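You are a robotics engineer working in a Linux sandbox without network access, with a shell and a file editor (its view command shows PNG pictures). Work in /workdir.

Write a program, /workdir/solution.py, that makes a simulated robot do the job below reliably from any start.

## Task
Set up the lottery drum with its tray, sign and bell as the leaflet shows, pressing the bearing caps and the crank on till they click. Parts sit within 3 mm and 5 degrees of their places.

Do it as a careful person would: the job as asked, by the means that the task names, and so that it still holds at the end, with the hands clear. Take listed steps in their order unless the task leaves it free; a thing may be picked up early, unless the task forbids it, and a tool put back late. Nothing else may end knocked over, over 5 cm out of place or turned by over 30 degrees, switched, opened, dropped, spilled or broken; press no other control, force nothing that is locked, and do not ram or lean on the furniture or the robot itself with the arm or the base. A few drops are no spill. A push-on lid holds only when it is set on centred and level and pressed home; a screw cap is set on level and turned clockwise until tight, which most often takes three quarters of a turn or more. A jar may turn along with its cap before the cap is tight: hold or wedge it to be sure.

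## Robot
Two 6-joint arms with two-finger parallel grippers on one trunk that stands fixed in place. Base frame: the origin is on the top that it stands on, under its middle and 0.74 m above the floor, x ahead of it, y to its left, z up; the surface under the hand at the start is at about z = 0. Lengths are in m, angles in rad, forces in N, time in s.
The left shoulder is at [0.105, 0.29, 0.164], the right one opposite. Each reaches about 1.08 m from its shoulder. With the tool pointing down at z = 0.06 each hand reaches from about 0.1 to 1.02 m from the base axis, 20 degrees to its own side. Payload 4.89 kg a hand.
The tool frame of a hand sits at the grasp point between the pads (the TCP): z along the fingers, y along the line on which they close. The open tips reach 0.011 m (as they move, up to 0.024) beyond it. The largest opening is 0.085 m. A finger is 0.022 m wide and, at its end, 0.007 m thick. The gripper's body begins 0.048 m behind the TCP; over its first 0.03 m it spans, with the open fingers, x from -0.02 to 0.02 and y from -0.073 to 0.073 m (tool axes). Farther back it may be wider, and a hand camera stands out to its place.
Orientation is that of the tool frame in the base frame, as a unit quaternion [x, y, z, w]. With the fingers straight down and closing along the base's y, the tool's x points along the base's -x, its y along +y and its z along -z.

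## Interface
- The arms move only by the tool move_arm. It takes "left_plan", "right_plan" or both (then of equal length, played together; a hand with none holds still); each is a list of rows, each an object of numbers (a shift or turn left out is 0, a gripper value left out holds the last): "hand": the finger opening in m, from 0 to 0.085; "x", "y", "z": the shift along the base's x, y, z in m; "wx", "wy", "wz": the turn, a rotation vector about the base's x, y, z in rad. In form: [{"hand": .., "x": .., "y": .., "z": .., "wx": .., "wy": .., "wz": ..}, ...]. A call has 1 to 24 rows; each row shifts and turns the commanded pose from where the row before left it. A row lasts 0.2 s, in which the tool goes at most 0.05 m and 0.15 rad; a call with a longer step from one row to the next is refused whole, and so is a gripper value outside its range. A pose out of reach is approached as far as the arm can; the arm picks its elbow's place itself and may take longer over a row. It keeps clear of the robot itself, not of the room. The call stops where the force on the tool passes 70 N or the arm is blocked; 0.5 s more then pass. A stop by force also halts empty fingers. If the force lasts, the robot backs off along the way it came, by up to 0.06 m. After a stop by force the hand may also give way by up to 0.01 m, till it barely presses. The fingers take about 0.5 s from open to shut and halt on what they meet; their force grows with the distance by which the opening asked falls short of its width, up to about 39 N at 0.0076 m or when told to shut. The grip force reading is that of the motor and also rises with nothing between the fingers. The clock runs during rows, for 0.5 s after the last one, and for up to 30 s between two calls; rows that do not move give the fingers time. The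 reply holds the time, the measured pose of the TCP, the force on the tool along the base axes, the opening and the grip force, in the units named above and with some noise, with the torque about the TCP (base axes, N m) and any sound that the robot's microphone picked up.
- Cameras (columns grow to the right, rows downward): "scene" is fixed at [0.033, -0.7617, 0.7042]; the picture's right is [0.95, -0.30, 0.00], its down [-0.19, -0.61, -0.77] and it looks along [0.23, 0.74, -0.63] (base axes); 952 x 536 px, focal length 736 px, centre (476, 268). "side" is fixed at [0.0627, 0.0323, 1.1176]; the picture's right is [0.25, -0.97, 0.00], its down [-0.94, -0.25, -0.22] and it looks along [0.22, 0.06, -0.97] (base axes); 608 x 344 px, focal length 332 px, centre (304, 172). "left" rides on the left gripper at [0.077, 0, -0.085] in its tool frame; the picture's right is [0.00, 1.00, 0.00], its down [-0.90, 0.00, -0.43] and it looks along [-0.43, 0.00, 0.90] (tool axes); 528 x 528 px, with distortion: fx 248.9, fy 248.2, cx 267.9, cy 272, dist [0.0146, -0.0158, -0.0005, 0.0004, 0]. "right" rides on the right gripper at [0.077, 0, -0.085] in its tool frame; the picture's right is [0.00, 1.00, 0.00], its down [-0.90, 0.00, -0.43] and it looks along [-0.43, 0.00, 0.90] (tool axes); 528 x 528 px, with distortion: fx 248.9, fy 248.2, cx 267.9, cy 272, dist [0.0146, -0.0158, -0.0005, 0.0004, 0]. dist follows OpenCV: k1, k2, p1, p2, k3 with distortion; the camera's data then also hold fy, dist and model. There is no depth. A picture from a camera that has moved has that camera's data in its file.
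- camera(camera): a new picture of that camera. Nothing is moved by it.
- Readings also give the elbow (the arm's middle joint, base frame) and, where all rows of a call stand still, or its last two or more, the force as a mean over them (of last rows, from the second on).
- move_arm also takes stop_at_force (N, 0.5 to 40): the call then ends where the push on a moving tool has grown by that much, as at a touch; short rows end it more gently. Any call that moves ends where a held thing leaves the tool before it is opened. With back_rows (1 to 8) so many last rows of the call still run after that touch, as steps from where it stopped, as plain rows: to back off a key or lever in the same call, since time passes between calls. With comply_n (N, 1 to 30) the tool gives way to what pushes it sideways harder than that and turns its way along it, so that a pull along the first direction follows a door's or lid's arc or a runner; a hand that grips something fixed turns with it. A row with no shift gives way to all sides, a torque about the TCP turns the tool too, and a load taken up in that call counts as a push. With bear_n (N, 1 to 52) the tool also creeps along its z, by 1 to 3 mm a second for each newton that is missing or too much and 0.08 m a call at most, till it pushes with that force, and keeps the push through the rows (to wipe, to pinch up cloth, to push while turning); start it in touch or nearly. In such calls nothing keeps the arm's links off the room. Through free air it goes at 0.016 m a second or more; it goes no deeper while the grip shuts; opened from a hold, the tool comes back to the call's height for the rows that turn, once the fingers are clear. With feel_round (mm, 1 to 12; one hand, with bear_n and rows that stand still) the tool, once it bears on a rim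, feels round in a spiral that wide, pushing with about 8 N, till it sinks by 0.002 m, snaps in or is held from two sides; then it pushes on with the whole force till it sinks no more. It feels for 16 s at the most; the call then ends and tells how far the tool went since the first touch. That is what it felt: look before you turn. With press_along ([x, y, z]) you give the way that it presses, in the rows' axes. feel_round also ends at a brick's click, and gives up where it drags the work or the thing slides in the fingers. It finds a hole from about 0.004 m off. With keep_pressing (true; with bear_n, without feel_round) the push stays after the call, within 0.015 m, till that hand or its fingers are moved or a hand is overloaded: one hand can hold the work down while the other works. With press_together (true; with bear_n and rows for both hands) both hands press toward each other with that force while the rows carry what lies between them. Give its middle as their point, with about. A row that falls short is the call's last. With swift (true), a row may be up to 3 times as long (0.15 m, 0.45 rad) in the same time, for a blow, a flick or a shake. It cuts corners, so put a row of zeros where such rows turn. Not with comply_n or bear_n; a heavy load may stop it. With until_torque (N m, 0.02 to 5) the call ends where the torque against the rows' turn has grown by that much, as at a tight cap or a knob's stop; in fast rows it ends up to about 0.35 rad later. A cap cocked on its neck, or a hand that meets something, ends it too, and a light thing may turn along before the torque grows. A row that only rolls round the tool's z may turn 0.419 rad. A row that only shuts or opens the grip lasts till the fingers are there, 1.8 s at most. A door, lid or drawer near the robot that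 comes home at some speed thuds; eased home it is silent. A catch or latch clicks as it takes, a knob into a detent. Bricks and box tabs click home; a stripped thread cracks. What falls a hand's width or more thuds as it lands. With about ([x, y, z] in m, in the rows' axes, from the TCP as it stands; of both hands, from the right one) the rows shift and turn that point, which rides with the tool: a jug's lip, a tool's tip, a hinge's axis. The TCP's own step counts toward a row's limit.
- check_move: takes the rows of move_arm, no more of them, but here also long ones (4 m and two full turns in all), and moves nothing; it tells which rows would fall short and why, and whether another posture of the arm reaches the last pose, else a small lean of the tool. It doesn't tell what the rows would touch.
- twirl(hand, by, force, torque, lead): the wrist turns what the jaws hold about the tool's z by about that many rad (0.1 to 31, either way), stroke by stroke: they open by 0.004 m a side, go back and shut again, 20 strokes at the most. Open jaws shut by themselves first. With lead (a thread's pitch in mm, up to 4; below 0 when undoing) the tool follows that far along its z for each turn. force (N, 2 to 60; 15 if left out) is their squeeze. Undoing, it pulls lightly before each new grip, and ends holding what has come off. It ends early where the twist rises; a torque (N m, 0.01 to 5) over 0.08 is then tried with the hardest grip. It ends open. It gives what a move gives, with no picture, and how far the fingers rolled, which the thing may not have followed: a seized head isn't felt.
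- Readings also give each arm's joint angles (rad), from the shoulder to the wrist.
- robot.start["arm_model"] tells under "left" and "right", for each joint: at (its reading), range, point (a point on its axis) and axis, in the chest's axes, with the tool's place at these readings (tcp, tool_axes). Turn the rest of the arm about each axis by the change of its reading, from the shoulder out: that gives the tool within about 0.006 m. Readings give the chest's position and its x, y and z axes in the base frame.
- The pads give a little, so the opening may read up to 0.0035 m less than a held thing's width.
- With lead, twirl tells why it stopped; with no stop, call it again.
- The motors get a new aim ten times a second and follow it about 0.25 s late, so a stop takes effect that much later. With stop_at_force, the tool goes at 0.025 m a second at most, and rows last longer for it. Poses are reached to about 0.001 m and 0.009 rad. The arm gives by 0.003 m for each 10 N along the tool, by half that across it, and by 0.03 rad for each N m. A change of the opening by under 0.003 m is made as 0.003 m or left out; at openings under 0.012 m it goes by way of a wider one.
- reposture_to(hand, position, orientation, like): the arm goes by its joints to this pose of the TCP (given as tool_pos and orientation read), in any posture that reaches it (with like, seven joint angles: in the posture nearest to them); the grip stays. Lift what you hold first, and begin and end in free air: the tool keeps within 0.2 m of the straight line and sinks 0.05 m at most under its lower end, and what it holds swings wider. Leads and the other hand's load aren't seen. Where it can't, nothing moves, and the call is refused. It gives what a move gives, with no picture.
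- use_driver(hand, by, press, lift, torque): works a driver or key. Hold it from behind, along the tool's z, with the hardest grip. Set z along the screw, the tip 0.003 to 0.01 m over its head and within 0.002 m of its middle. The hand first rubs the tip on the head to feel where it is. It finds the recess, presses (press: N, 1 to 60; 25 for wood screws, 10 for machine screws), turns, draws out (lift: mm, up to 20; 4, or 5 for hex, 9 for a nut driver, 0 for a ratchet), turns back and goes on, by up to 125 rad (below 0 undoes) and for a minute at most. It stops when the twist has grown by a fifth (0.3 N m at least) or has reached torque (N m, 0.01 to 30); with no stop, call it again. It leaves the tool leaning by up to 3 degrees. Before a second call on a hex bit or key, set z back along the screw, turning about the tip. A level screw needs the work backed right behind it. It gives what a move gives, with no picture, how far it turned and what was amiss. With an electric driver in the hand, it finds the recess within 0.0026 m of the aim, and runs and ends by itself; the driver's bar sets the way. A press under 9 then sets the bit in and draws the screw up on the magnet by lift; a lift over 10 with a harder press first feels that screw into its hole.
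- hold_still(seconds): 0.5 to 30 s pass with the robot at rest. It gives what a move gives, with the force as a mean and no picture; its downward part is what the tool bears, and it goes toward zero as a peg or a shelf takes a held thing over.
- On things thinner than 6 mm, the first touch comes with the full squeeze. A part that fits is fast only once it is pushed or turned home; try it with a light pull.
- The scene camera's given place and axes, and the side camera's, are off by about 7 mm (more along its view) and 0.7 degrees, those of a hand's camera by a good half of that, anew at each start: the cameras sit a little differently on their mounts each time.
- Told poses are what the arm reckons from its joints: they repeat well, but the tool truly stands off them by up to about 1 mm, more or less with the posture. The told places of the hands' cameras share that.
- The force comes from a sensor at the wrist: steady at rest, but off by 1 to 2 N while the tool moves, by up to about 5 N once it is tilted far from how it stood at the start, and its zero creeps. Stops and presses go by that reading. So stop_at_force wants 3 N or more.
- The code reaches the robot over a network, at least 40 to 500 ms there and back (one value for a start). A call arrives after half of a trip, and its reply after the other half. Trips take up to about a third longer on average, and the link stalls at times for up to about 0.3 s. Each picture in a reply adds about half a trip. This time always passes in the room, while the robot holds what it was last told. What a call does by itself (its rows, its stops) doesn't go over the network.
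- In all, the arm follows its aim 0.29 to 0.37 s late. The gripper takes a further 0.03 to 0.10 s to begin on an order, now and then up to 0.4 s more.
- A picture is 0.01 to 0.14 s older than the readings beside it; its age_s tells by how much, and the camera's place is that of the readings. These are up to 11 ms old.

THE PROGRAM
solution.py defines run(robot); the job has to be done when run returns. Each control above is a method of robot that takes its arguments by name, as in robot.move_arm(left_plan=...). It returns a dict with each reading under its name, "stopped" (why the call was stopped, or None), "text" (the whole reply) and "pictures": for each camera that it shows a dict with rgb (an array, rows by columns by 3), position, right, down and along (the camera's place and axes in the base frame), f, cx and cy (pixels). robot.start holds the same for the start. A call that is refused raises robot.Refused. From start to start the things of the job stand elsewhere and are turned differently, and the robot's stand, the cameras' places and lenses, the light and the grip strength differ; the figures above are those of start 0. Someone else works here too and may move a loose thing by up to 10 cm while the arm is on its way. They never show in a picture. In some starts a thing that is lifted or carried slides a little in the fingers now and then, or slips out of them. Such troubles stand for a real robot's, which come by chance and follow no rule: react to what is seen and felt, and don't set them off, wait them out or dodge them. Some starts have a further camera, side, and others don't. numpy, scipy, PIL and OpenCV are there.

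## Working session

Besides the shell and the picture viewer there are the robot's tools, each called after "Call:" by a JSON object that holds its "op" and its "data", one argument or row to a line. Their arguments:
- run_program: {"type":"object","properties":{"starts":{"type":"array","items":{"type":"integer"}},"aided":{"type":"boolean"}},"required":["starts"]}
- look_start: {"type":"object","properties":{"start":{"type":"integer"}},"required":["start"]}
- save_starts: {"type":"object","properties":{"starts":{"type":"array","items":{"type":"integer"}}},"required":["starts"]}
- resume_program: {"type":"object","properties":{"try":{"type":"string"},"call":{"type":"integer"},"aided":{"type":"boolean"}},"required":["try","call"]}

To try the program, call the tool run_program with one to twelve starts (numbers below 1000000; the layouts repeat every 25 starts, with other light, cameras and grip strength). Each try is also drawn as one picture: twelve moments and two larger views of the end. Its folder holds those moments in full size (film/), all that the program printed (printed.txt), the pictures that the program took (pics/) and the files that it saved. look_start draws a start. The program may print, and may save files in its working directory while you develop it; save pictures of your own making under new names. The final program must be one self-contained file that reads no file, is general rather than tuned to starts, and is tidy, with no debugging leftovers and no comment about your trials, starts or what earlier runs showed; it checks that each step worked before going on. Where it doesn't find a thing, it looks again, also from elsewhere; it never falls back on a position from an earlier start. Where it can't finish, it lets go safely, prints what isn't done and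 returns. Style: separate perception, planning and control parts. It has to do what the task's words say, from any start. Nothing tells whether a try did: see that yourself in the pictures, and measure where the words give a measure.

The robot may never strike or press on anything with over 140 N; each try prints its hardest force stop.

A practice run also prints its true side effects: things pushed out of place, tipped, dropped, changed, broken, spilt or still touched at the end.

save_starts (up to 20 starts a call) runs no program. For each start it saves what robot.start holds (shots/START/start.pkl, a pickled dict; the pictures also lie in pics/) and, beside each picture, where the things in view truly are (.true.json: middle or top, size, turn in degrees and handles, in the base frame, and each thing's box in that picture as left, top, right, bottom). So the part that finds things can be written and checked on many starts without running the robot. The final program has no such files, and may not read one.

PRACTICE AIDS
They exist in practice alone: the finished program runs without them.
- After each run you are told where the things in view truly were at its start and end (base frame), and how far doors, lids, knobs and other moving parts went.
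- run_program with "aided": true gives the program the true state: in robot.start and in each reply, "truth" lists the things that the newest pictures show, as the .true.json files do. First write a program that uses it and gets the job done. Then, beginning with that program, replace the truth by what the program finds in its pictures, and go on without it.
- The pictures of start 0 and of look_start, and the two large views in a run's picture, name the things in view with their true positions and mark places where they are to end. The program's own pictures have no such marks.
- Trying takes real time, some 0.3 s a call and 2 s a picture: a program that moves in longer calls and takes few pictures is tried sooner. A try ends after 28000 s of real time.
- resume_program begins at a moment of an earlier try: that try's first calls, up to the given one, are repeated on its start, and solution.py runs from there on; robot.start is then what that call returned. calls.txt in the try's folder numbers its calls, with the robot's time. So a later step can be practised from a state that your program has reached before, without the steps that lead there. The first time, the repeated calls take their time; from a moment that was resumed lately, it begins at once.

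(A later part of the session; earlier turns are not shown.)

```bash
cd /workdir && cat src/c_robot.py src/d_perception.py
```

```text
# =============================================================================
# The robot: its joints, its links as balls and its gripper as solids
# =============================================================================

HANDS = ("left", "right")
OTHER = {"left": "right", "right": "left"}
MIRROR = {"left": np.array([1.0, -1.0, 1.0, 1.0]), "right": np.ones(4)}
ARM_FOOT = np.array([0.06, -0.42, 0.0])
SHOULDER_HEIGHT, UPPER_ARM, FOREARM, WRIST_LINK, TOOL_LENGTH = 0.164, 0.425, 0.3922, 0.1, 0.242
UPPER_ARM_SIDE, FOREARM_SIDE, WRIST_SIDE = 0.138, 0.007, 0.134
JOINT_LOW = np.array([-2.85, -1.55, 0.25, -1.05, 0.35, -2.92])
JOINT_HIGH = np.array([2.85, 1.85, 2.78, 4.65, 2.79, 2.92])
WIDEST = 0.085
DOWN = np.diag([-1.0, 1.0, -1.0, 1.0])
CAMERA = shift(0.077, 0, -0.085) @ turn(-25.5 * DEG * Y) @ turn(90 * DEG * Z)

# Balls along the arm: from which joint to which, how many, their radius, and how far the robot keeps off them.
LINKS = ((0, 0, 1, 0.08, 0.012), (0, 1, 4, 0.066, 0.022), (1, 2, 3, 0.066, 0.022), (2, 3, 9, 0.056, 0.024),
         (3, 4, 3, 0.066, 0.042), (4, 5, 10, 0.047, 0.016), (5, 6, 4, 0.05, 0.008), (6, 7, 3, 0.05, 0.008),
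         (7, 8, 3, 0.046, 0.008))
LINK_OF_BALL = np.concatenate([[index] * link[2] for index, link in enumerate(LINKS)])
BALL_RADII, BALL_MARGINS = np.array([link[3:] for link in LINKS])[LINK_OF_BALL].T


def mirrored(hand, poses):
    return poses * MIRROR[hand] * MIRROR[hand][:, None]


def forward(hand, joints):
    """The tool's poses and the centres of the arm's balls for rows of joint angles."""
    pan, lift, bend, pitch, yaw, roll = np.atleast_2d(joints).T[:, :, None]
    ahead, aside = np.cos(pan) * X + np.sin(pan) * Y, np.cos(pan) * Y - np.sin(pan) * X

    def leaning(angle):
        return np.sin(angle) * ahead + np.cos(angle) * Z

    link = leaning(lift + bend + np.pi / 2 - pitch)
    along = np.cos(yaw) * aside + np.sin(yaw) * np.cross(aside, link)
    across = -np.cos(roll) * link - np.sin(roll) * np.cross(along, link)
    chain = np.cumsum(np.broadcast_arrays(
        ARM_FOOT, SHOULDER_HEIGHT * Z, UPPER_ARM_SIDE * aside, UPPER_ARM * leaning(lift),
        (FOREARM_SIDE - UPPER_ARM_SIDE) * aside, FOREARM * leaning(lift + bend),
        (WRIST_SIDE - FOREARM_SIDE) * aside, WRIST_LINK * link, 0.075 * along), axis=0)
    poses = np.tile(np.eye(4), (len(pan), 1, 1))
    poses[:, :3] = np.stack([across, np.cross(along, across), along, chain[7] + TOOL_LENGTH * along], axis=2)
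    balls = [chain[a] + share * (chain[b] - chain[a]) for a, b, count, *_ in LINKS for share in np.linspace(0, 1, count)]
    return mirrored(hand, poses), np.stack(balls, axis=1) * MIRROR[hand][:3]


def joints_for(hand, pose):
    """The elbow-up joint angles for a pose of the tool, or None where it is out of reach."""
    pose = mirrored(hand, pose)
    along = pose[:3, 2]
    wrist = pose[:3, 3] - TOOL_LENGTH * along - ARM_FOOT - SHOULDER_HEIGHT * Z
    reach = np.hypot(*wrist[:2])
    if reach < WRIST_SIDE + 0.02:
        return None
    pan = np.arctan2(wrist[1], wrist[0]) - np.arcsin(WRIST_SIDE / reach)
    ahead, aside = np.array([np.cos(pan), np.sin(pan), 0]), np.array([-np.sin(pan), np.cos(pan), 0])
    link = unit(np.cross(along, aside))
    out, up = (wrist - WRIST_LINK * link) @ np.c_[ahead, Z]
    cosine = (out ** 2 + up ** 2 - UPPER_ARM ** 2 - FOREARM ** 2) / (2 * UPPER_ARM * FOREARM)
    if abs(cosine) > 1:
        return None
    bend = np.arccos(cosine)
    lift = np.arctan2(out, up) - np.arctan2(FOREARM * np.sin(bend), UPPER_ARM + FOREARM * cosine)
    pitch = 1.8 + wrap(lift + bend + np.pi / 2 - np.arctan2(link @ ahead, link[2]) - 1.8)
    roll = np.arctan2(-np.cross(along, link) @ pose[:3, 0], -link @ pose[:3, 0])
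    joints = np.array([pan, lift, bend, pitch, np.arccos(np.clip(along @ aside, -1, 1)), roll])
    return joints if np.all((joints > JOINT_LOW) & (joints < JOINT_HIGH)) else None


def fingertip(opening):
    """How far the fingertips reach beyond the TCP."""
    return 57.15 * MM * np.sqrt(1 - (opening / 2 / (57.15 * MM) - 0.1045) ** 2) - 32.6 * MM


@functools.lru_cache(maxsize=None)
def _gripper(opening):
    half, tip = opening / 2, fingertip(opening * MM) / MM
    widest = 61 + 12 * opening / 85
    pieces = (([(half, tip), (half + 7, tip), (half + 13, tip - 9), (half + 13, tip - 42), (half, tip - 42)], 11.2),
              ([(half + 2, tip - 38), (half + 14, tip - 38), (half + 31, tip - 44), (half + 31, tip - 58),
                (half + 2, tip - 58)], 16),
              ([(half + 2, tip - 48), (half + 31, tip - 48), (widest, -62), (widest, -92), (12, -92), (8, -75)], 20))
    solids = [Solid(np.array([(x, side * y, z) for y, z in points for x in (-depth, depth)]) * MM)
              for points, depth in pieces for side in (-1, 1)]
    palm = [(i * x, j * y, z) for x, y, z in ((15, 26, -48), (21, 42, -72), (26, 42, -100)) for i in (-1, 1) for j in (-1, 1)]
    solids += [Solid(np.array(palm) * MM), turned([(-170, 40), (-98, 40)], None, sides=12),
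               box((-53, -28), (-18, 18), (-121, -83)), box((35, 99), (-18, 18), (-122, -86))]
    return Shape(solids, spacing=8 * MM)


def gripper(opening):
    return _gripper(int(round(opening / MM)))


MAST = Shape(
    [turned([(0, 52), (52, 52)], None, sides=12), turned([(52, 25), (90, 25)], None, sides=12),
     box((-118, 77), (-42, 42), (86, 107)),
     Solid(np.array([(x + i, j, z) for x, z in ((0, 100), (-140, 1120)) for i in (-24, 24) for j in (-24, 24)]) * MM)],
    spacing=20 * MM)
ARM_FEET = Shape([turned([(0, 76), (230, 76)], None, centre=ARM_FOOT * MIRROR[hand][:3] / MM, sides=12) for hand in HANDS],
                 spacing=20 * MM)

# =============================================================================
# Perception
# =============================================================================

# Ranges of redness, yellowness and log brightness, all relative to the table's top.
COLOURS = {
    "black": ((-0.07, 0.06), (-0.09, 0.06), (-9.0, -0.62)),
    "brown": ((0.09, 0.30), (0.02, 0.22), (-2.1, -0.4)),
    "wood": ((0.035, 0.19), (0.09, 0.33), (-1.5, 0.2)),
    "gold": ((0.03, 0.22), (0.20, 0.50), (-1.6, 0.2)),
    "red": ((0.21, 1.00), (-0.10, 0.13), (-2.0, 0.0)),
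    "rack": ((0.01, 0.11), (0.02, 0.14), (-2.1, -0.7)),
    "card": ((0.025, 0.30), (0.02, 0.30), (-1.3, 0.1)),
    "handle": ((0.05, 0.28), (0.00, 0.18), (-2.6, -0.8)),
}
SOFTNESS = (0.012, 0.012, 0.12)


def _tones(light):
    """Redness, yellowness and log brightness of each pixel, taking the bright grey in the picture as white."""
    samples = light[::4, ::4].reshape(-1, 3) + 1e-4
    logs = np.log(samples)
    casts, cast = logs[:, ::2] - logs[:, 1:2], np.zeros(2)
    bright = logs[:, 1] > np.percentile(logs[:, 1], 55)
    for radius in (0.6, 0.4, 0.2, 0.15):
        offset = np.linalg.norm(casts - cast, axis=1)
        grey = bright & (offset <= max(radius, np.percentile(offset[bright], 3)))
        cast = np.median(casts[grey], axis=0)
    levels = (cv2.GaussianBlur(light, (0, 0), 0.6) / np.median(samples[grey], axis=0)) ** (1 / 2.2) + 0.04
    total = levels.sum(axis=2)
    return np.dstack([(levels[..., 0] - levels[..., 1]) / total, (levels[..., 1] - levels[..., 2]) / total, np.log(total / 3)])


class View:
    """One picture of a hand's camera, with what the robot itself hides in it."""

    def __init__(self, picture, tool, mount, bodies, balls):
        axes = Rotation.from_matrix(np.c_[picture["right"], picture["down"], picture["along"]]).as_matrix()
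        self.told, self.tool, self.mount = frame(axes, picture["position"]), tool, mount
        self.focal = np.array([picture["f"], picture.get("fy", picture["f"])])
        self.middle = np.array([picture["cx"], picture["cy"]])
        self.lens = np.array(picture.get("dist", np.zeros(5)), float)
        self.light = (picture["rgb"].astype(np.float32) / 255) ** 2.2
        self.tones = _tones(self.light)
        self.size = np.array(self.light.shape[1::-1])
        self.bodies, self.balls = bodies, balls
        self._maps, self._blocked = {}, None

    @property
    def pose(self):
        return self.told @ self.mount

    @property
    def eye(self):
        return self.pose[:3, 3]

    def project(self, points):
        """Pixels of points; those that the lens does not take in land far outside."""
        local = place(inverse(self.pose), points)
        flat = np.clip(local[..., :2] / np.maximum(local[..., 2:], 1e-4), -1.6, 1.6)
        x, y = flat[..., 0], flat[..., 1]
        k1, k2, p1, p2, _ = self.lens
        square = np.minimum(x * x + y * y, 2.4)
        bent = flat * (1 + square * (k1 + square * k2))[..., None]
        bent += np.stack([2 * p1 * x * y + p2 * (square + 2 * x * x), p1 * (square + 2 * y * y) + 2 * p2 * x * y], axis=-1)
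        return bent * self.focal + self.middle

    def colour(self, name):
        """How well each pixel matches a colour, from 0 to 1."""
        if name not in self._maps:
            low, high = np.array(COLOURS[name], np.float32).T
            inside = np.minimum(self.tones - low, high - self.tones) / np.array(SOFTNESS, np.float32)
            self._maps[name] = np.clip(0.5 + 0.35 * inside.min(axis=2), 0, 1)
        return self._maps[name]

    def read(self, image, pixels):
        column, row = np.moveaxis(np.clip(np.rint(pixels), 0, self.size - 1).astype(int), -1, 0)
        return image[row, column]

    def framed(self, pixels):
        return np.all((pixels > 4) & (pixels < self.size - 5), axis=-1)

    def behind_robot(self, points):
        """Which points have a part of the robot between them and the camera."""
        eye, sights = self.eye, points - self.eye
        hidden = np.zeros(len(points), bool)
        for shape, pose in self.bodies:
            into = inverse(pose)
            hidden |= shape.hides(place(into, points), place(into, eye))
        centres, radii = self.balls
        shares = np.clip(sights @ (centres - eye).T / (sights ** 2).sum(axis=1)[:, None], 0, 1)
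        return hidden | (np.linalg.norm(eye + shares[..., None] * sights[:, None] - centres, axis=2) < radii).any(axis=1)

    def open(self, pixels):
        """Which pixels show the room, not the robot."""
        if self._blocked is None:
            grid = np.stack(np.meshgrid(*(np.arange(2, size, 6.0) for size in self.size)), axis=-1)
            rays = np.dstack([(grid - self.middle) / self.focal, np.ones(grid.shape[:2])]) @ self.pose[:3, :3].T
            lengths = np.minimum(1.0, (self.eye[2] - 0.01) / np.maximum(-rays[..., 2:], 1e-6))
            hidden = self.behind_robot((self.eye + rays * lengths).reshape(-1, 3)).reshape(grid.shape[:2])
            blocked = cv2.resize(hidden.astype(np.uint8), tuple(self.size), interpolation=cv2.INTER_NEAREST)
            near = cv2.dilate(blocked, np.ones((29, 29), np.uint8)) & (self.colour("black") > 0.5)
            _, labels = cv2.connectedComponents(near | blocked)
            self._blocked = cv2.dilate(np.isin(labels, labels[blocked > 0]).astype(np.uint8), np.ones((7, 7), np.uint8)) > 0
        return self.framed(pixels) & ~self.read(self._blocked, pixels)


def _behind(view, points, others):
    """Which points have one of some things, given as shapes and poses, between them and the camera."""
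    hidden = np.zeros(len(points), bool)
    for shape, pose in others:
        into = inverse(pose)
        hidden |= shape.hides(place(into, points), place(into, view.eye))
    return hidden


def _edges_in(view, shape, pose):
    """The shape's edge points that face the camera: their indices, pixels, outward directions, and which are outline."""
    sights = unit(place(inverse(pose), view.eye) - shape.edge_points)
    front = [(normals * sights).sum(axis=1) > 0.0 for normals in shape.edge_faces]
    rim = front[0] != front[1]
    picked = np.flatnonzero(rim | (front[0] & ~shape.edge_rounded))
    local = shape.edge_points[picked]
    outward = shape.edge_faces[0][picked] + shape.edge_faces[1][picked]
    pixels, along, out = view.project(place(pose, local + MM * np.array([0 * local, shape.edge_ways[picked], outward])))
    across = unit(along - pixels)[:, ::-1] * (1, -1)
    across *= np.where((across * (out - pixels)).sum(axis=1) < 0, -1, 1)[:, None]
    return picked, pixels, across, rim[picked]


class Edges:
    """The edge points of a shape that a view shows, each with the steps in brightness found across it."""

    def __init__(self, view, shape, pose, others, reach, held=False):
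        picked, pixels, across, rim = _edges_in(view, shape, pose)
        points = place(pose, shape.edge_points[picked])
        seen = view.framed(pixels) & ~shape.hides(shape.edge_points[picked], place(inverse(pose), view.eye))
        picked, pixels, across, rim, points = (a[seen] for a in (picked, pixels, across, rim, points))
        side = (across @ view.pose[:3, :2].T) * np.linalg.norm(points - view.eye, axis=1)[:, None] * 2.5 / view.focal[0]
        beside = np.vstack([points - side, points + side])
        hidden = _behind(view, beside, others) | (view.behind_robot(beside) if held else ~view.open(view.project(beside)))
        seen = ~hidden.reshape(2, -1).any(axis=0)
        picked, pixels, across, rim = (a[seen] for a in (picked, pixels, across, rim))

        offsets = pixels[None] - pixels[:, None]
        apart = np.abs(np.einsum("ijk,ik->ij", offsets, across))
        aside = np.abs(np.einsum("ijk,ik->ij", offsets, across[:, ::-1] * (1, -1)))
        crowded = (apart > 0.7) & (apart < 3.0) & (aside < 4) & (np.abs(across @ across.T) > 0.93)
        kept = rim | ~(crowded & rim).any(axis=1)
        self.view, self.local, self.groups = view, shape.edge_points[picked[kept]], shape.edge_colours[picked[kept]]
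        self.pixels, self.across, self.rim = pixels[kept], across[kept], rim[kept]
        self.weights = np.where(self.rim, 1.0, 0.6) * np.where((crowded & kept).any(axis=1)[kept], 0.3, 1.0)
        self.steps, self.strengths = self._scan(reach) if kept.any() else np.zeros((2, 0, 3))

    def _scan(self, reach):
        """The three strongest steps across each edge point: how far out they lie and how strong they are."""
        places = np.arange(-reach - 1.5, reach + 1.6, 0.5)
        lines = self.pixels[:, None] + places[:, None] * self.across[:, None]
        profile = 0
        for aside in (-1.5, -0.5, 0.5, 1.5):
            spots = (lines + aside * (self.across[:, ::-1] * (1, -1))[:, None]).astype(np.float32)
            profile = profile + cv2.remap(self.view.light, spots[..., 0], spots[..., 1], cv2.INTER_CUBIC) / 4
        slope = np.linalg.norm(profile[:, 4:] - profile[:, :-4], axis=2)
        level = np.linalg.norm(profile[:, 4:] + profile[:, :-4], axis=2)[:, 1:-1] + 0.03
        before, here, after = slope[:, :-2], slope[:, 1:-1], slope[:, 2:]
        strength = np.where((here > before) & (here >= after), here / level, 0.0)
        spot = places[3:-3] + 0.25 * (before - after) / np.minimum(before - 2 * here + after, -1e-9)
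        best = np.argsort(-strength, axis=1)[:, :3]
        return np.take_along_axis(spot, best, axis=1), np.take_along_axis(strength, best, axis=1)
< truncated lines 276-307 >
...shift(*place(pose, shape.centre)) if axes is None else axes
    count = 12 if calibrate else 6
    prior = np.diag(1 / np.r_[spread, MOUNT_SPREAD][:count] ** 2)
    state, start = np.zeros(count), pose
    for reach in reaches:
        sets = [edges for view in views for edges in [Edges(view, shape, pose, others, reach, held)] if len(edges.local) > 3]
        for width in np.array([0.6, 0.45, 0.35, 0.3]) * reach:
            matrix, vector = prior.copy(), -prior @ state
            for edges in sets:
                misses, fits = edges.match(pose, width)
                slopes = edges.slopes(pose, axes)
                if calibrate:
                    slopes = np.c_[slopes, -edges.slopes(pose, edges.view.pose)]
                weights = fits * edges.weights * min(1.0, 60 / len(fits)) / (0.5 * width) ** 2
                matrix += slopes.T @ (slopes * weights[:, None])
                vector += slopes.T @ (misses * weights)
            step = np.linalg.solve(matrix, vector)
            state += step
            pose = axes @ twist(state[:6]) @ inverse(axes) @ start
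            if calibrate:
                views[0].mount[:] = views[0].mount @ twist(step[6:])
    return pose


def _mean_of_groups(values, groups):
    """A mean in which each group of points counts about the same, and how much there was to go by."""
    parts = [(values[groups == name].mean(), min((groups == name).sum() / 12, 1.0)) for name in set(groups)]
    weight = sum(share for _, share in parts)
    return sum(value * share for value, share in parts) / max(weight, 1e-9), weight


def likeness(shape, pose, views, others=(), held=False):
    """How well pictures show a shape at a pose, from 0 to 1, and the largest share of it that one of them takes in."""
    scores, weights, largest = [], [], 0.0
    for view in views:
        eye = place(inverse(pose), view.eye)
        facing = (shape.skin_normals * unit(eye - shape.skin)).sum(axis=1) > 0.25
        facing &= np.isin(shape.skin_colours, list(COLOURS))
        facing[facing] = ~shape.hides(shape.skin[facing] + 0.1 * MM * shape.skin_normals[facing], eye)
        points, names = place(pose, shape.skin[facing]), shape.skin_colours[facing]
        pixels = view.project(points)
        seen = (view.framed(pixels) & ~view.behind_robot(points)) if held else view.open(pixels)
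        seen[seen] = ~_behind(view, points[seen], others)
        edges = Edges(view, shape, pose, others, 2.5, held) if seen.sum() > 4 else None
        if edges is None or len(edges.local) < 5:
            continue
        matches = np.zeros(len(points))
        for name in set(names):
            matches[names == name] = view.read(view.colour(name), pixels[names == name])
        colour, _ = _mean_of_groups(matches[seen], names[seen])
        counted = edges.rim | (edges.groups == "")
        support, _ = _mean_of_groups(edges.match(pose, 2.0)[1][counted], edges.groups[counted])
        scores.append(np.sqrt((0.1 + 0.9 * colour) * support ** 1.5))
        weights.append(seen.mean() ** 2 / np.linalg.norm(eye - shape.centre))
        largest = max(largest, seen.mean())
    return (np.average(scores, weights=weights) if scores else 0.0), largest


# A patch of the table: the pose of its middle, and how far it reaches along that pose's x and y.
Area = namedtuple("Area", "middle reach")


def grid_of(area, step):
    xs, ys = (np.arange(-reach, reach + step / 2, step) for reach in area.reach)
    return place(area.middle, xs[:, None, None] * X + ys[:, None] * Y)


def _colourful(shape, height, views, grid, step, others, count):
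    """The points of a grid at which the pictures show most of a shape's colours."""
    points, total, weight = grid.reshape(-1, 3) + height * Z, 0.0, 0.15
    for view in views:
        pixels = view.project(points)
        found = np.max([view.read(view.colour(name), pixels) for name in set(shape.skin_colours) & set(COLOURS)], axis=0)
        seen = view.open(pixels)
        seen[seen & (found > 0.1)] = ~_behind(view, points[seen & (found > 0.1)], others)
        total, weight = total + found * seen, weight + seen
    evidence, size = (total / weight).reshape(grid.shape[:2]), 0.45 * shape.radius / step
    evidence = cv2.GaussianBlur(evidence, (0, 0), size) - 0.7 * cv2.GaussianBlur(evidence, (0, 0), 3 * size)
    peaks = (evidence == cv2.dilate(evidence, np.ones((5, 5)))) & (evidence > 0.03)
    return grid[peaks][np.argsort(-evidence[peaks])[:count]]


def _contrasts(shape, pose, views, shifts):
    """For a pose under each of some shifts: how much more the shape's colours lie within its outline than around it."""
    total, weight = np.zeros(len(shifts)), 0.25
    for view in views:
        facing = (shape.skin_normals * unit(place(inverse(pose), view.eye) - shape.skin)).sum(axis=1) > 0.3
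        facing = np.flatnonzero(facing & np.isin(shape.skin_colours, list(COLOURS)))
        facing = facing[::max(1, len(facing) // 120)]
        picked, _, across, rim = _edges_in(view, shape, pose)
        rim = np.flatnonzero(rim & np.isin(shape.edge_colours[picked], list(COLOURS)))
        rim = rim[::max(1, len(rim) // 60)]
        margin = np.clip(0.12 * shape.radius * view.focal[0] / np.linalg.norm(place(pose, shape.centre) - view.eye), 2.5, 9)
        means = []
        for points, out, names in ((shape.skin[facing], 0.0, shape.skin_colours[facing]),
                                   (shape.edge_points[picked[rim]], margin * across[rim], shape.edge_colours[picked[rim]])):
            spots, found, counted = view.project(place(pose, points) + shifts[:, None]) + out, 0.0, 1e-6
            seen = view.open(spots)
            for name in set(names):
                own = names == name
                share = 1 / np.sqrt(own.sum())
                found = found + share * (view.read(view.colour(name), spots[:, own]) * seen[:, own]).sum(axis=1)
                counted = counted + share * seen[:, own].sum(axis=1)
            means.append((found / counted, seen.mean(axis=1) if len(names) else 0.0))
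        total += (means[0][0] - 0.8 * means[1][0]) * means[0][1] ** 2
        weight += means[0][1] ** 2
    return total / weight


def _best_views(views, shape, point, count):
    """The views that take in most of a shape at a point, from nearest."""
    around = point + 0.6 * shape.radius * np.vstack([np.zeros(3), X, -X, Y, -Y])
    worth = [view.open(view.project(around)).mean() ** 3 / np.linalg.norm(view.eye - point) for view in views]
    return [views[k] for k in np.argsort(worth)[::-1][:count] if worth[k] > 0.1]


def _scored(shape, pose, views, others):
    """Fits a rough pose in the views that show it best.  Gives its likeness and the fitted pose."""
    near = _best_views(views, shape, place(pose, shape.centre), 4)
    pixels = shape.radius * near[0].focal[0] / np.linalg.norm(near[0].eye - pose[:3, 3]) if near else 0
    pose = fit(shape, pose, near, others, reaches=(np.clip(0.2 * pixels, 5, 10), 4, 2.5))
    return likeness(shape, pose, near, others)[0], pose


def polish(shape, pose, views, others):
    """Fits a pose and poses around it, the half-turned one too, for as long as that improves the likeness."""
    best, step = _scored(shape, pose, views, others), max(4 * MM, shape.radius / 11)
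    for _ in range(4):
        score, pose = best
        changes = [shift(*step * way) for way in (X, -X, Y, -Y)] + [turn(np.pi * Z, pose[:3, 3])]
        changes += [turn(angle * DEG * Z, place(pose, shape.centre)) for angle in (-9, 9)]
        best = max([best] + [_scored(shape, change @ pose, views, others) for change in changes], key=first)
        if best[0] < score + 0.02:
            break
    return best


def _refined(shape, guesses, views, others, count):
    """Fits the most promising of some guessed poses.  Gives them best first, each with its likeness."""
    guesses, tried, found = sorted(guesses, key=first, reverse=True), [], []

    def beside(one, other):
        return np.linalg.norm(place(one, shape.centre) - place(other, shape.centre)) < shape.radius

    for contrast, pose in guesses:
        if contrast < max(0.12, 0.4 * guesses[0][0]) or len(tried) >= count:
            break
        close = [old for old in tried if beside(old, pose)]
        if len(close) < max(4, count // 3) and not any(gap(old, pose)[1] < 25 * DEG for old in close):
            tried.append(pose)
            found.append(_scored(shape, pose, views, others))
    found.sort(key=first, reverse=True)
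    for index, (score, pose) in enumerate(found):
        if index == 0 or (score > 0.6 * found[0][0] and sum(beside(pose, other) for _, other in found[:index]) < 2):
            found[index] = max(found[index], polish(shape, pose, views, others), key=first)
    return sorted(found, key=first, reverse=True)


def search(shape, rests, turns, views, area, others=(), floor=lambda points: 0 * points[..., 0], seeds=8):
    """Likely poses of a shape that rests in an area, best first, each with its likeness."""
    step = max(6 * MM, shape.radius / 6)
    grid = grid_of(area, step)
    grid[..., 2] = floor(grid)
    shifts = max(3 * MM, shape.radius / 9) * np.array([(i, j, 0) for i in range(-4, 5) for j in range(-4, 5)])
    guesses = []
    for seed in _colourful(shape, place(rests[0], shape.centre)[2], views, grid, step, others, seeds):
        near = _best_views(views, shape, seed + place(rests[0], shape.centre), 3)
        for rest, angle in itertools.product(rests, turns) if near else []:
            pose = shift(*seed) @ turn(angle * Z) @ rest
            contrasts = _contrasts(shape, pose, near, shifts)
            guesses.append((contrasts.max(), shift(*shifts[contrasts.argmax()]) @ pose))
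    found = _refined(shape, guesses, views, others, seeds + 2 * len(rests))
    return [(score, pose) for score, pose in found if room_among(place(pose, shape.probes), others).min() > -6 * MM]


def search_leaflet(views):
    """The likeliest pose of the leaflet, which stands beyond the kit and faces the robot, with its likeness."""
    middle = shift(0.6, 0.05)
    shifts, guesses = grid_of(Area(np.eye(4), (0.14, 0.36)), 8 * MM).reshape(-1, 3), []
    for angle in np.arange(-20, 21, 4) * DEG:
        contrasts = _contrasts(LEAFLET, middle @ turn(angle * Z), views, shifts)
        guesses.append((contrasts.max(), shift(*shifts[contrasts.argmax()]) @ middle @ turn(angle * Z)))
    return (_refined(LEAFLET, guesses, views, (), 1) or [(0.0, None)])[0]


def walls_around(leaflet, views):
    """The planes of the wall behind the leaflet and of the one at the table's left edge, where a dark gap shows it."""
    along, out = np.arange(-0.55, 0.05, 0.015), np.arange(0.45, 0.9, 0.003)
    best, left = 0.1, leaflet @ shift(y=0.52)
    for angle in np.arange(-2, 2.1, 0.5) * DEG:
        axes = leaflet @ turn(angle * Z)
        points = place(axes, along[:, None, None] * X + out[:, None] * Y)
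        total, count = 0.0, 0.0
        for view in views:
            pixels = view.project(points)
            level, seen = view.read(view.tones[..., 2], pixels), view.open(pixels)
            seen = seen[:, :-4] & seen[:, 4:]
            total = total + (np.clip(level[:, :-4] - level[:, 4:], -0.1, 0.4) * seen).sum(axis=0)
            count = count + seen.sum(axis=0)
        steps = total / np.maximum(count, len(along) / 2)
        if steps.max() > best:
            best, left = steps.max(), axes @ shift(y=out[steps.argmax() + 2])
    return [-inverse(leaflet @ shift(x=0.09))[0], -inverse(left)[1]]


def search_roll(shape, pose, views, others, span):
    """Turns a shape about its own x axis, by at most a span, to where the pictures show it best."""
    spread = np.array([0.7 * MM, 0.5 * MM, 0.3 * MM, 8 * DEG, 0.2 * DEG, 0.3 * DEG])
    found = []
    for angle in np.linspace(-span, span, 1 + 2 * int(span / (9 * DEG))):
        rolled = fit(shape, pose @ turn(angle * X), views, others, spread, axes=pose)
        found.append((likeness(shape, rolled, views, others)[0], rolled))
    return max(found, key=first)


def between_pads(shape, pose, view):
    """How well a view shows a shape at about a pose between the fingers of its own hand."""
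    return likeness(shape, fit(shape, pose, [view], spread=IN_PADS, axes=view.tool, held=True), [view], held=True)[0]


def slid_in_hand(shape, gripped, views):
    """A held shape's pose in the tool's frame, given where it was gripped and that it may since have slid down."""
    down, slides = unit(-views[-1].tool[2, :3] * (1, 0, 1)), np.arange(-3, 22, 0.5) * MM
    scores = np.zeros(len(slides))
    for view, (index, slide) in itertools.product(views, enumerate(slides)):
        pose = view.tool @ shift(*slide * down) @ gripped
        edges = Edges(view, shape, pose, (), 4.0, held=True)
        if len(edges.local) > 2:
            pixels_per_mm = edges.slopes(pose, view.tool)[:, :3] @ down * MM
            weights = np.minimum(pixels_per_mm ** 2, 1.0) * np.where(edges.rim, 1.0, 0.2)
            scores[index] += edges.match(pose, 2.5)[1] @ weights / (weights.sum() + 2)
    slide = slides[scores.argmax()]
    return shift(*slide * down) @ gripped if slide > 2.4 * MM else gripped


class Scene:
    """Where the things stand.  A part that sits on another moves with it."""

    def __init__(self):
        self.poses, self.holders, self.walls = {}, {}, []
        self.doubtful = set()

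    def add(self, name, pose, holder=None):
        self.poses[name], self.holders[name] = pose, holder

    def remove(self, name):
        del self.poses[name], self.holders[name]

    def group(self, name):
        return [name] + [part for other, holder in self.holders.items() if holder == name for part in self.group(other)]

    def move(self, name, pose):
        change = pose @ inverse(self.poses[name])
        for other in self.group(name):
            self.poses[other] = change @ self.poses[other]

    def whole(self, name):
        """The shape of a thing together with all that sits on it."""
        group, into = self.group(name), inverse(self.poses[name])
        return joined(*[(kind_of(part).shape, into @ self.poses[part]) for part in group]) if group[1:] else kind_of(name).shape

    def floor(self, points):
        """The height of what lies under some points: the table or the base."""
        if "base" not in self.poses:
            return 0 * points[..., 0]
        return BASE_TOP * MM * np.all(np.abs(place(inverse(self.poses["base"]), points)[..., :2]) < BASE.high[:2], axis=-1)

    def bodies(self, *left_out):
        return [(kind_of(name).shape, pose) for name, pose in self.poses.items() if name not in left_out]

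    def seat(self, name):
        return self.poses["base"] @ STEPS[name].seat

    def roll_of(self, name):
        """How far the drum or the crank is turned about the axle from where the leaflet shows it."""
        relative = inverse(self.seat(name)) @ self.poses[name]
        return np.arctan2(relative[2, 1], relative[1, 1])
```

```bash
cd /workdir && cat src/e_planning.py
```

```text
# =============================================================================
# Planning
# =============================================================================

FAR = 0.04            # clearances are not measured beyond this
TRAVEL_MARGIN = 0.02  # kept on the way from one place to another
WORK_MARGIN = 1.2 * MM
ARM_PADDING = 0.008
SHOULDER_ROOM = 0.082
JOINT_LEVERS = np.array([0.6, 0.6, 0.45, 0.3, 0.3, 0.1])


class Space:
    """What one arm has to stay clear of: table, walls, things, itself and, if its joints are given, the other arm."""

    def __init__(self, hand, walls=(), bodies=(), other_joints=None, other_opening=WIDEST, other_load=None,
                 shunned=(), pans=(-np.pi, np.pi)):
        self.hand, self.shunned, self.pans = hand, shunned, pans
        self.planes = np.array([(0, 0, 1, 0)] + list(walls), float)
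        tools, balls = forward(OTHER[hand], np.zeros(6) if other_joints is None else other_joints)
        counted = LINK_OF_BALL <= (1 if other_joints is None else len(LINKS))
        self.other_balls, self.other_radii = balls[0, counted], (BALL_RADII + BALL_MARGINS)[counted]
        bodies = list(bodies)
        if other_joints is not None:
            bodies.append((gripper(other_opening), tools[0]))
        if other_load is not None:
            bodies.append((other_load[0], tools[0] @ other_load[1]))
        self.bodies = [(shape, inverse(pose)) for shape, pose in bodies]

    def clearance(self, joints, opening, load=None, table=True):
        """The least room around arm, gripper and load, for each row of joint angles."""
        joints = np.atleast_2d(joints)
        tools, balls = forward(self.hand, joints)
        probes = gripper(opening).probes
        if load is not None:
            probes = np.vstack([probes, place(load[1], load[0].probes)])
        points = np.einsum("nij,mj->nmi", tools[:, :3, :3], probes) + tools[:, None, :3, 3]
        middle = probes.mean(axis=0)
        middles, spread = tools[:, :3, :3] @ middle + tools[:, :3, 3], np.linalg.norm(probes - middle, axis=1).max()
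        moving = np.flatnonzero(LINK_OF_BALL >= 3)[2:]
        links, radii = balls[:, moving], BALL_RADII[moving] + ARM_PADDING
        wide = radii + np.clip(BALL_MARGINS[moving] - ARM_PADDING / 2, 0, 0.02)

        room = np.where((joints[:, 0] > self.pans[0]) & (joints[:, 0] < self.pans[1]), FAR, -FAR)
        for posture in self.shunned:
            room[np.abs(joints - posture) @ JOINT_LEVERS < 0.05] = -FAR
        for plane in self.planes[0 if table else 1:]:
            room = np.min([room, (points @ plane[:3] + plane[3]).min(axis=1),
                           (links @ plane[:3] + plane[3] - radii).min(axis=1)], axis=0)
        for shape, into in self.bodies:
            rows = np.flatnonzero(shape.within(place(into, middles), spread + FAR))
            local = place(into, points[rows])
            near = shape.within(local, FAR)
            np.minimum.at(room, rows[near.nonzero()[0]], shape.distance(local[near]))
            local = place(into, links)
            near = shape.within(local, wide.max() + FAR)
            np.minimum.at(room, near.nonzero()[0], shape.distance(local[near]) - wide[near.nonzero()[1]])

        own = np.isin(LINK_OF_BALL, (0, 1, 2, 3, 5))
        others = np.broadcast_to(self.other_balls, (len(tools),) + self.other_balls.shape)
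        centres = np.concatenate([others, balls[:, own]], axis=1)
        sizes = np.r_[self.other_radii, (BALL_RADII + BALL_MARGINS)[own]]
        rows, picks = np.nonzero(np.linalg.norm(centres - middles[:, None], axis=2) < sizes + spread + FAR)
        np.minimum.at(room, rows, np.linalg.norm(points[rows] - centres[rows, picks, None], axis=2).min(axis=1) - sizes[picks])
        apart = np.linalg.norm(links[:, :, None] - self.other_balls, axis=3) - radii[:, None] - self.other_radii
        wrist, trunk = LINK_OF_BALL >= 6, LINK_OF_BALL <= 3
        folded = (np.linalg.norm(balls[:, wrist, None] - balls[:, None, trunk], axis=3)
                  - BALL_RADII[wrist, None] - BALL_RADII[trunk])
        return np.min([room, apart.min(axis=(1, 2)), folded.min(axis=(1, 2))], axis=0)

    def room_along(self, poses, opening, load=None):
        """The least clearance over some poses of the tool; negative where one is out of reach."""
        path = reach_all(self.hand, poses)
        return -1.0 if path is None else self.clearance(path, opening, load).min()


def free_pans(hand, pan, bodies):
    """How far an arm can pan each way from an angle before its low shoulder comes too near one of some things."""
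    pans = pan + np.arange(-150, 151) * 0.02
    shoulders = forward(hand, pans[:, None] * np.eye(6)[0])[1][:, LINK_OF_BALL == 2][:, -1]
    points = np.vstack([place(pose, shape.probes) for shape, pose in bodies])
    points = points[np.linalg.norm(points - shoulders.mean(axis=0), axis=1) < UPPER_ARM_SIDE + 1.2 * SHOULDER_ROOM]
    room = np.linalg.norm(shoulders[:, None] - points, axis=2).min(axis=1, initial=1.0)
    barred = pans[room < min(SHOULDER_ROOM, room[150] - 0.5 * MM)]
    return barred[barred < pan].max(initial=-np.pi), barred[barred > pan].min(initial=np.pi)


def between(start, end, step=0.01):
    """Evenly spaced poses on the straight way from one pose to another, both included."""
    way, spin = end[:3, 3] - start[:3, 3], rotation_between(start, end)
    count = max(1, int(np.ceil(max(np.linalg.norm(way), 0.15 * np.linalg.norm(spin)) / step - 1e-6)))
    return [shift(*way * share) @ turn(spin * share, start[:3, 3]) @ start for share in np.linspace(0, 1, count + 1)]


def reach_all(hand, poses):
    """Joint angles for a run of poses, or None unless the arm can go through them without a flip."""
    path = [joints_for(hand, pose) for pose in poses]
    if any(joints is None for joints in path) or np.abs(np.diff(path, axis=0)).max(initial=0) > 1.0:
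        return None


def _sweep(start, end):
    return np.linspace(start, end, 2 + int(np.abs(end - start) @ JOINT_LEVERS / 0.025))


def _rise(space, joints, opening, load):
    """The way straight up from a posture, as far as it is free: joint angles, heights and clearances."""
    pose, path = forward(space.hand, joints)[0][0], [joints]
    for up in np.arange(0.01, 0.46 - pose[2, 3], 0.01):
        joints = joints_for(space.hand, shift(z=up) @ pose)
        if joints is None or np.abs(joints - path[-1]).max() > 0.5:
            break
        path.append(joints)
    room = space.clearance(path, opening, load)
    free = np.logical_and.accumulate(room >= min(room[0] - 1.5 * MM, 4 * MM))
    end = 1 + np.flatnonzero(free & (room >= min(room[free].max() - MM, TRAVEL_MARGIN)))[-1]
    return np.array(path[:end]), pose[2, 3] + 0.01 * np.arange(end), room[:end]


def _detour(free_part, start, goal):
    """Grows a tree of free moves from each end until they meet.  Gives the corners of the way, or None."""
    random, trees = np.random.default_rng(0), ([[start]], [[goal]])
    for turn_number in range(240):
        target = start + random.uniform() * (goal - start) + random.normal(size=6) * (0.4, 0.3, 0.4, 0.4, 0.3, 0.9)
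        target, ends = np.clip(target, JOINT_LOW, JOINT_HIGH), []
        for tree in trees[::1 if turn_number % 2 else -1]:
            branch = min(tree, key=lambda way: np.abs(way[-1] - target) @ JOINT_LEVERS)
            reached = free_part(branch[-1], target)
            tree.append(branch + [reached])
            ends.append(reached)
            target = reached
        if np.array_equal(*ends):
            way, corners = trees[0][-1] + trees[1][-1][-2::-1], [0]
            while corners[-1] < len(way) - 1:
                corners.append(next(k for k in range(len(way) - 1, corners[-1], -1) if k == corners[-1] + 1
                                    or np.array_equal(free_part(way[corners[-1]], way[k]), way[k])))
            return [way[k] for k in corners]
    return None


def plan_route(space, start, goal, opening, load=None, lowest=0.0):
    """A free way in joint angles: up, across and down.  Gives the tool's poses and their clearances, or None."""
    rises = [_rise(space, joints, opening, load) for joints in (start, goal)]
    lowest = max(lowest, min(heights[0] for _, heights, _ in rises))
    for extra, search in ((0, False), (0.03, False), (0.07, False), (0.12, False), (0.2, False), (0.06, True)):
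        tops = [min(np.searchsorted(heights, lowest + extra - 5 * MM), len(heights) - 1) for _, heights, _ in rises]
        up, down = (path[:top + 1] for (path, _, _), top in zip(rises, tops))
        floor = min(lowest, *(heights[top] for (_, heights, _), top in zip(rises, tops))) - 0.025
        margin = TRAVEL_MARGIN
        if search:
            margin = min(0.6 * margin, *(room[top] - 1.5 * MM for (_, _, room), top in zip(rises, tops)))

        def free_part(a, b):
            sweep = _sweep(a, b)
            free = (space.clearance(sweep, opening, load) >= margin) & (forward(space.hand, sweep)[0][:, 2, 3] >= floor)
            return b if free.all() else sweep[max(np.argmin(free) - 2, 0)]

        corners = [up[-1], down[-1]]
        if free_part(*corners) is not corners[1]:
            corners = _detour(free_part, *corners) if search else None
        if corners is not None:
            path = np.vstack([up[:-1]] + [_sweep(a, b)[:-1] for a, b in zip(corners, corners[1:])] + [down[::-1]])
            return forward(space.hand, path)[0], space.clearance(path, opening, load)
    return None


def parks(space):
    """Free joint angles, high over the table, where an arm can wait."""
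    options = np.array([(pan, lift, bend, lift + bend, np.pi / 2, 0.0)
                        for lift, bend in ((-0.25, 1.4), (0.0, 1.05)) for pan in (-0.85, -0.45, 0.0, 0.45, 0.95)])
    return options[space.clearance(options, WIDEST) > TRAVEL_MARGIN]


def plan_park(hand, options, work, opening, other_opening=WIDEST):
    """Of the other arm's options, the first that leaves this hand's work most room; and that room."""
    best = None, -1.0
    for option in options:
        room = Space(hand, other_joints=option, other_opening=other_opening).clearance(work, opening, table=False).min()
        if room > best[1] + 3 * MM:
            best = option, room
        if room >= FAR:
            break
    return best


def rank_poses(space, poses, costs, now, opening, load=None, margin=0.6 * TRAVEL_MARGIN):
    """The free ones of some poses of the tool, each with its cost, which counts the way there and the lack of room."""
    options = [(joints, pose, cost) for pose, cost in zip(poses, costs)
               for joints in [joints_for(space.hand, pose)] if joints is not None]
    rooms = space.clearance([option[0] for option in options], opening, load) if options else []
    return [(cost + 0.15 * np.abs(joints - now).max() + 2 * (1 - room / FAR) + 0.3 * strain(joints), pose)
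            for (joints, pose, cost), room in zip(options, rooms) if room > margin]


def looks_at(point, height, bodies, earlier=()):
    """Poses of the tool at a height whose camera takes in a point, and their costs.

    Upright ones cost least; those cost more that have something in the way or repeat an earlier eye's direction.
    """
    poses, costs = [], []
    tilts = np.array([(0, 0, 0), (0, 20, 0), (0, -20, 0), (25, 0, 0), (-25, 0, 0), (0, 40, 0), (0, -40, 0)]) * DEG
    for bearing, tilt, aside in itertools.product(np.arange(12) * 30 * DEG, tilts, (0.0, 0.07)):
        pose = shift(*point) @ turn(bearing * Z) @ turn(tilt) @ DOWN @ shift(x=-aside)
        pose = backed_off(pose, (pose[2, 3] - height) / pose[2, 2])
        eye = place(pose, CAMERA[:3, 3])
        alike = max([unit(eye - point) @ unit(other - point) for other in earlier], default=0.0)
        poses.append(pose)
        costs.append(0.8 * np.linalg.norm(tilt) + 12 * max(alike - 0.86, 0))
    sights = np.linspace(point, [place(pose, CAMERA[:3, 3]) for pose in poses], 16)[2:]
    blocked = room_among(sights.reshape(-1, 3), bodies).reshape(14, -1).min(axis=0)
    return poses, np.array(costs) + 2 * np.clip(1 - blocked / 0.015, 0, 1.5)


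Grasp = namedtuple("Grasp", "tool width cost")
Carry = namedtuple("Carry", "hand grasp opening target cost")
STEEPEST = 56 * DEG
RELEASE_GAP = 0.011


def grasps_of(grips):
    """All the tool's poses in a part's own frame that its grips allow."""
    grasps = []
    for grip in grips:
        across = Z if abs(grip.axis[2]) < 0.5 else X
        for roll, closing in itertools.product(np.arange(24) * 15 * DEG, (grip.axis, -grip.axis)):
            along = turn(roll * grip.axis)[:3, :3] @ across
            for rank, depth in enumerate(grip.depths):
                origin = np.array(grip.point) * MM + (depth * MM - fingertip(grip.width * MM)) * along
                tool = frame(np.c_[np.cross(closing, along), closing, along], origin)
                grasps.append(Grasp(tool, grip.width * MM, grip.cost + 0.25 * rank))
    return grasps


def backed_off(tool, distance):
    return tool @ shift(z=-distance)


def strain(joints):
    """A cost that grows as joints come near their limits."""
    spare = np.minimum(joints - JOINT_LOW, JOINT_HIGH - joints)
    return np.maximum(1 - spare / 0.25, 0).sum()


def grasp_room(space, shape, pose, grasp, opening):
    """The clearance of a hand that comes to a part and shuts on it, or lets go of it and leaves."""
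    tool = pose @ grasp.tool
    if shape.distance(place(grasp.tool, gripper(opening).probes)).min() < 2.5 * MM:
        return -1.0
    room = space.room_along([shift(z=up) @ tool for up in (0, 0.015, 0.04, 0.07, 0.1)], grasp.width)
    if room > WORK_MARGIN:
        room = min(room, space.room_along([backed_off(tool, back) for back in (0, 0.02, 0.04, 0.06)], opening))
    return room


def work_of(hand, *tools):
    """The joint angles at and over some poses of the tool, which the other arm has to leave free."""
    poses = [shift(z=up) @ tool for tool in tools for up in (0, 0.06, 0.13, 0.2)]
    return np.array([joints for joints in (joints_for(hand, pose) for pose in poses) if joints is not None])


def room_between(hand, work, opening, options, other_opening=WIDEST):
    """How much room the best of the other arm's postures leaves this hand's work."""
    return plan_park(hand, options, work, opening, other_opening)[1]


def release_opening(grasp):
    return min(grasp.width + RELEASE_GAP, WIDEST)


def _effort(hand, tool):
    """What it costs a hand to work at a pose; infinite where that is too steep or out of reach."""
    joints = joints_for(hand, tool) if slant(tool) < STEEPEST else None
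    return np.inf if joints is None else slant(tool) + 0.3 * strain(joints)


def plan_carry(spaces, kind, pose, targets, leads_on=lambda hand, target, tool: True):
    """The best hand, grasp and target for taking a part from its pose to one of the targets, or None."""
    options = []
    for grasp, hand in itertools.product(grasps_of(kind.grips), spaces):
        pick = pose @ grasp.tool
        cost = grasp.cost + _effort(hand, pick) + 0.6 * abs(pick[1, 3] - ARM_FOOT[1] * MIRROR[hand][1])
        for target in targets if np.isfinite(cost) else []:
            total = cost + _effort(hand, target @ grasp.tool) + 0.05 * gap(pose, target)[1]
            options += [Carry(hand, grasp, min(grasp.width + spare, WIDEST), target, total + extra)
                        for spare, extra in ((0.02, 0), (RELEASE_GAP, 0.3)) if np.isfinite(total)]
    waiting = {hand: parks(space) for hand, space in spaces.items()}
    known, best = {}, None

    def room_at(where, option, opening):
        key = (option.hand, id(where), id(option.grasp), opening)
        if key not in known:
            known[key] = grasp_room(spaces[option.hand], kind.shape, where, option.grasp, opening)
        return known[key]

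    for option in sorted(options, key=lambda option: option.cost):
        if best is not None and option.cost > best.cost - 0.15:
            break
        hand, tools = option.hand, (pose @ option.grasp.tool, option.target @ option.grasp.tool)
        room = room_at(pose, option, option.opening)
        if room > WORK_MARGIN:
            room = min(room, room_at(option.target, option, release_opening(option.grasp)))
        cost = option.cost + 1.2 * max(1 - room / (6 * MM), 0)
        if room > WORK_MARGIN and (best is None or cost < best.cost):
            room = min(room_between(hand, work_of(hand, tool), option.opening, waiting[OTHER[hand]]) for tool in tools)
            cost += 1.0 - room / FAR
            if room > 5 * MM and (best is None or cost < best.cost) and leads_on(hand, option.target, tools[1]):
                best = option._replace(cost=cost)
    return best


def plan_put(space, load, targets, leads_on=lambda hand, target, tool: True):
    """The best of some targets for a part that is already in the hand, or None."""
    grasp, options = load.grasp._replace(tool=inverse(load.pose)), []
    for target in targets:
        cost = _effort(space.hand, target @ grasp.tool)
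        room = grasp_room(space, load.shape, target, grasp, release_opening(grasp)) if np.isfinite(cost) else -1.0
        if room > -MM:
            options.append((cost + 1.2 * max(1 - room / (6 * MM), 0) + 0.3 * gap(target, load.target)[1], target))
    return next((target for _, target in sorted(options, key=first)
                 if leads_on(space.hand, target, target @ grasp.tool)), None)


def free_stops(kind, points, bodies):
    """For each of the few roomiest of some points on the table: the poses in which a part can be set down there."""
    room = room_among(points + 0.01 * Z, bodies)
    worth = np.minimum(room, 0.11) - 0.15 * np.linalg.norm(points - 0.36 * X, axis=1)
    worth[room < kind.shape.radius + 0.02] = -np.inf
    for _ in range(4):
        if np.isfinite(worth.max()):
            spot = points[worth.argmax()]
            worth[np.linalg.norm(points - spot, axis=1) < 0.12] = -np.inf
            yield [shift(*spot) @ turn(angle * Z) @ rest for angle in np.arange(8) * 45 * DEG for rest in kind.rests]


def plan_relay(spaces, kind, pose, targets, stops, leads_on):
    """A carry to a stop on the table from which the part can be taken on to one of the targets, or None."""
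    known = {}

    def goes_on(hand, stop, tool):
        if id(stop) not in known:
            known[id(stop)] = stop, plan_carry(spaces, kind, stop, targets, leads_on)
        return known[id(stop)][1] is not None

    return next(filter(None, (plan_carry(spaces, kind, pose, here, goes_on) for here in stops)), None)


def cap_presses(seat, outward):
    """Poses of the shut hand with its fingertips on a cap, on the side away from the drum, and their costs."""
    tip = seat @ turn(-90 * DEG * Z) @ shift(5 * MM * outward, 0, CAP.high[2] + MM)
    options = [(tip @ turn(roll * X) @ turn(2 * DEG * outward * Y) @ DOWN @ shift(z=-fingertip(0)) @ flip, 4 * abs(roll))
               for roll in np.array([0, 10, -10, 20, -20]) * DEG for flip in (SAME, HALF_TURN)]
    return zip(*options)


BACKING_GAP = 0.012


def backings(space, base):
    """Free poses of the shut hand with the edge of its fingertips just behind the axle's short end, best first."""
    end, options = base @ shift(DRUM.low[0] - MM, AXLE_Y * MM, AXLE_Z * MM), []
    for tilt, roll, flip in itertools.product((30, 42), (0, 20, -20, 40, -40, 55, -55), (SAME, HALF_TURN)):
        pose = end @ turn(roll * DEG * X) @ turn(-tilt * DEG * Y) @ DOWN @ shift(0.0112, 0, -fingertip(0)) @ flip
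        aside = shift(*-BACKING_GAP * base[:3, 0]) @ pose
        if space.room_along([pose], 0) > 0 and space.room_along(between(aside, shift(z=0.12) @ aside, 0.03), 0) > 6 * MM:
            options.append((slant(pose) + 0.3 * strain(joints_for(space.hand, pose)), pose))
    return [pose for _, pose in sorted(options, key=first)]


def plan_backing(space, options, base, tool, opening):
    """The other hand's pose behind the axle that leaves this hand room to slide the crank on, or None."""
    start = shift(*(STEPS["crank"].entry + 0.008) * base[:3, 0]) @ tool
    if space.room_along(between(start, shift(z=0.12) @ start, 0.03), opening) < 4 * MM:
        return None
    postures = [joints_for(OTHER[space.hand], pose) for pose in options]
    best, room = plan_park(space.hand, postures, work_of(space.hand, tool, start), opening, 0)
    return next((pose for pose, joints in zip(options, postures) if joints is best and room > 0.012), None)


Stroke = namedtuple("Stroke", "hand poses angle")
DRUM_GRIP = Grip((0, 0, 0), X, 54, (-45,), 0)


def plan_stroke(spaces, axle, angle):
    """A hand's poses for turning the mounted drum by an angle, or by as much of it as can be done; or None."""
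    opening = DRUM_GRIP.width * MM + RELEASE_GAP
    uprights = [grasp.tool for grasp in grasps_of([DRUM_GRIP]) if slant(grasp.tool) < DEG]
    for part in (angle, angle / 2, angle / 3):
        for middle, upright, hand in itertools.product(np.array([0, 12, -12, 24, -24]) * DEG, uprights, spaces):
            poses = [axle @ turn((middle + part * share) * X) @ upright for share in np.linspace(-0.5, 0.5, 13)]
            ends = [backed_off(poses[0], 0.05), backed_off(poses[-1], 0.05)]
            way = [shift(z=0.06) @ ends[0], ends[0], *poses, ends[1], shift(z=0.06) @ ends[1]]
            if (max(map(slant, poses)) < STEEPEST and spaces[hand].room_along(way, opening) > 4 * MM
                    and room_between(hand, reach_all(hand, way), opening, parks(spaces[OTHER[hand]])) > 0.02):
                return Stroke(hand, poses, part)
    return None
```

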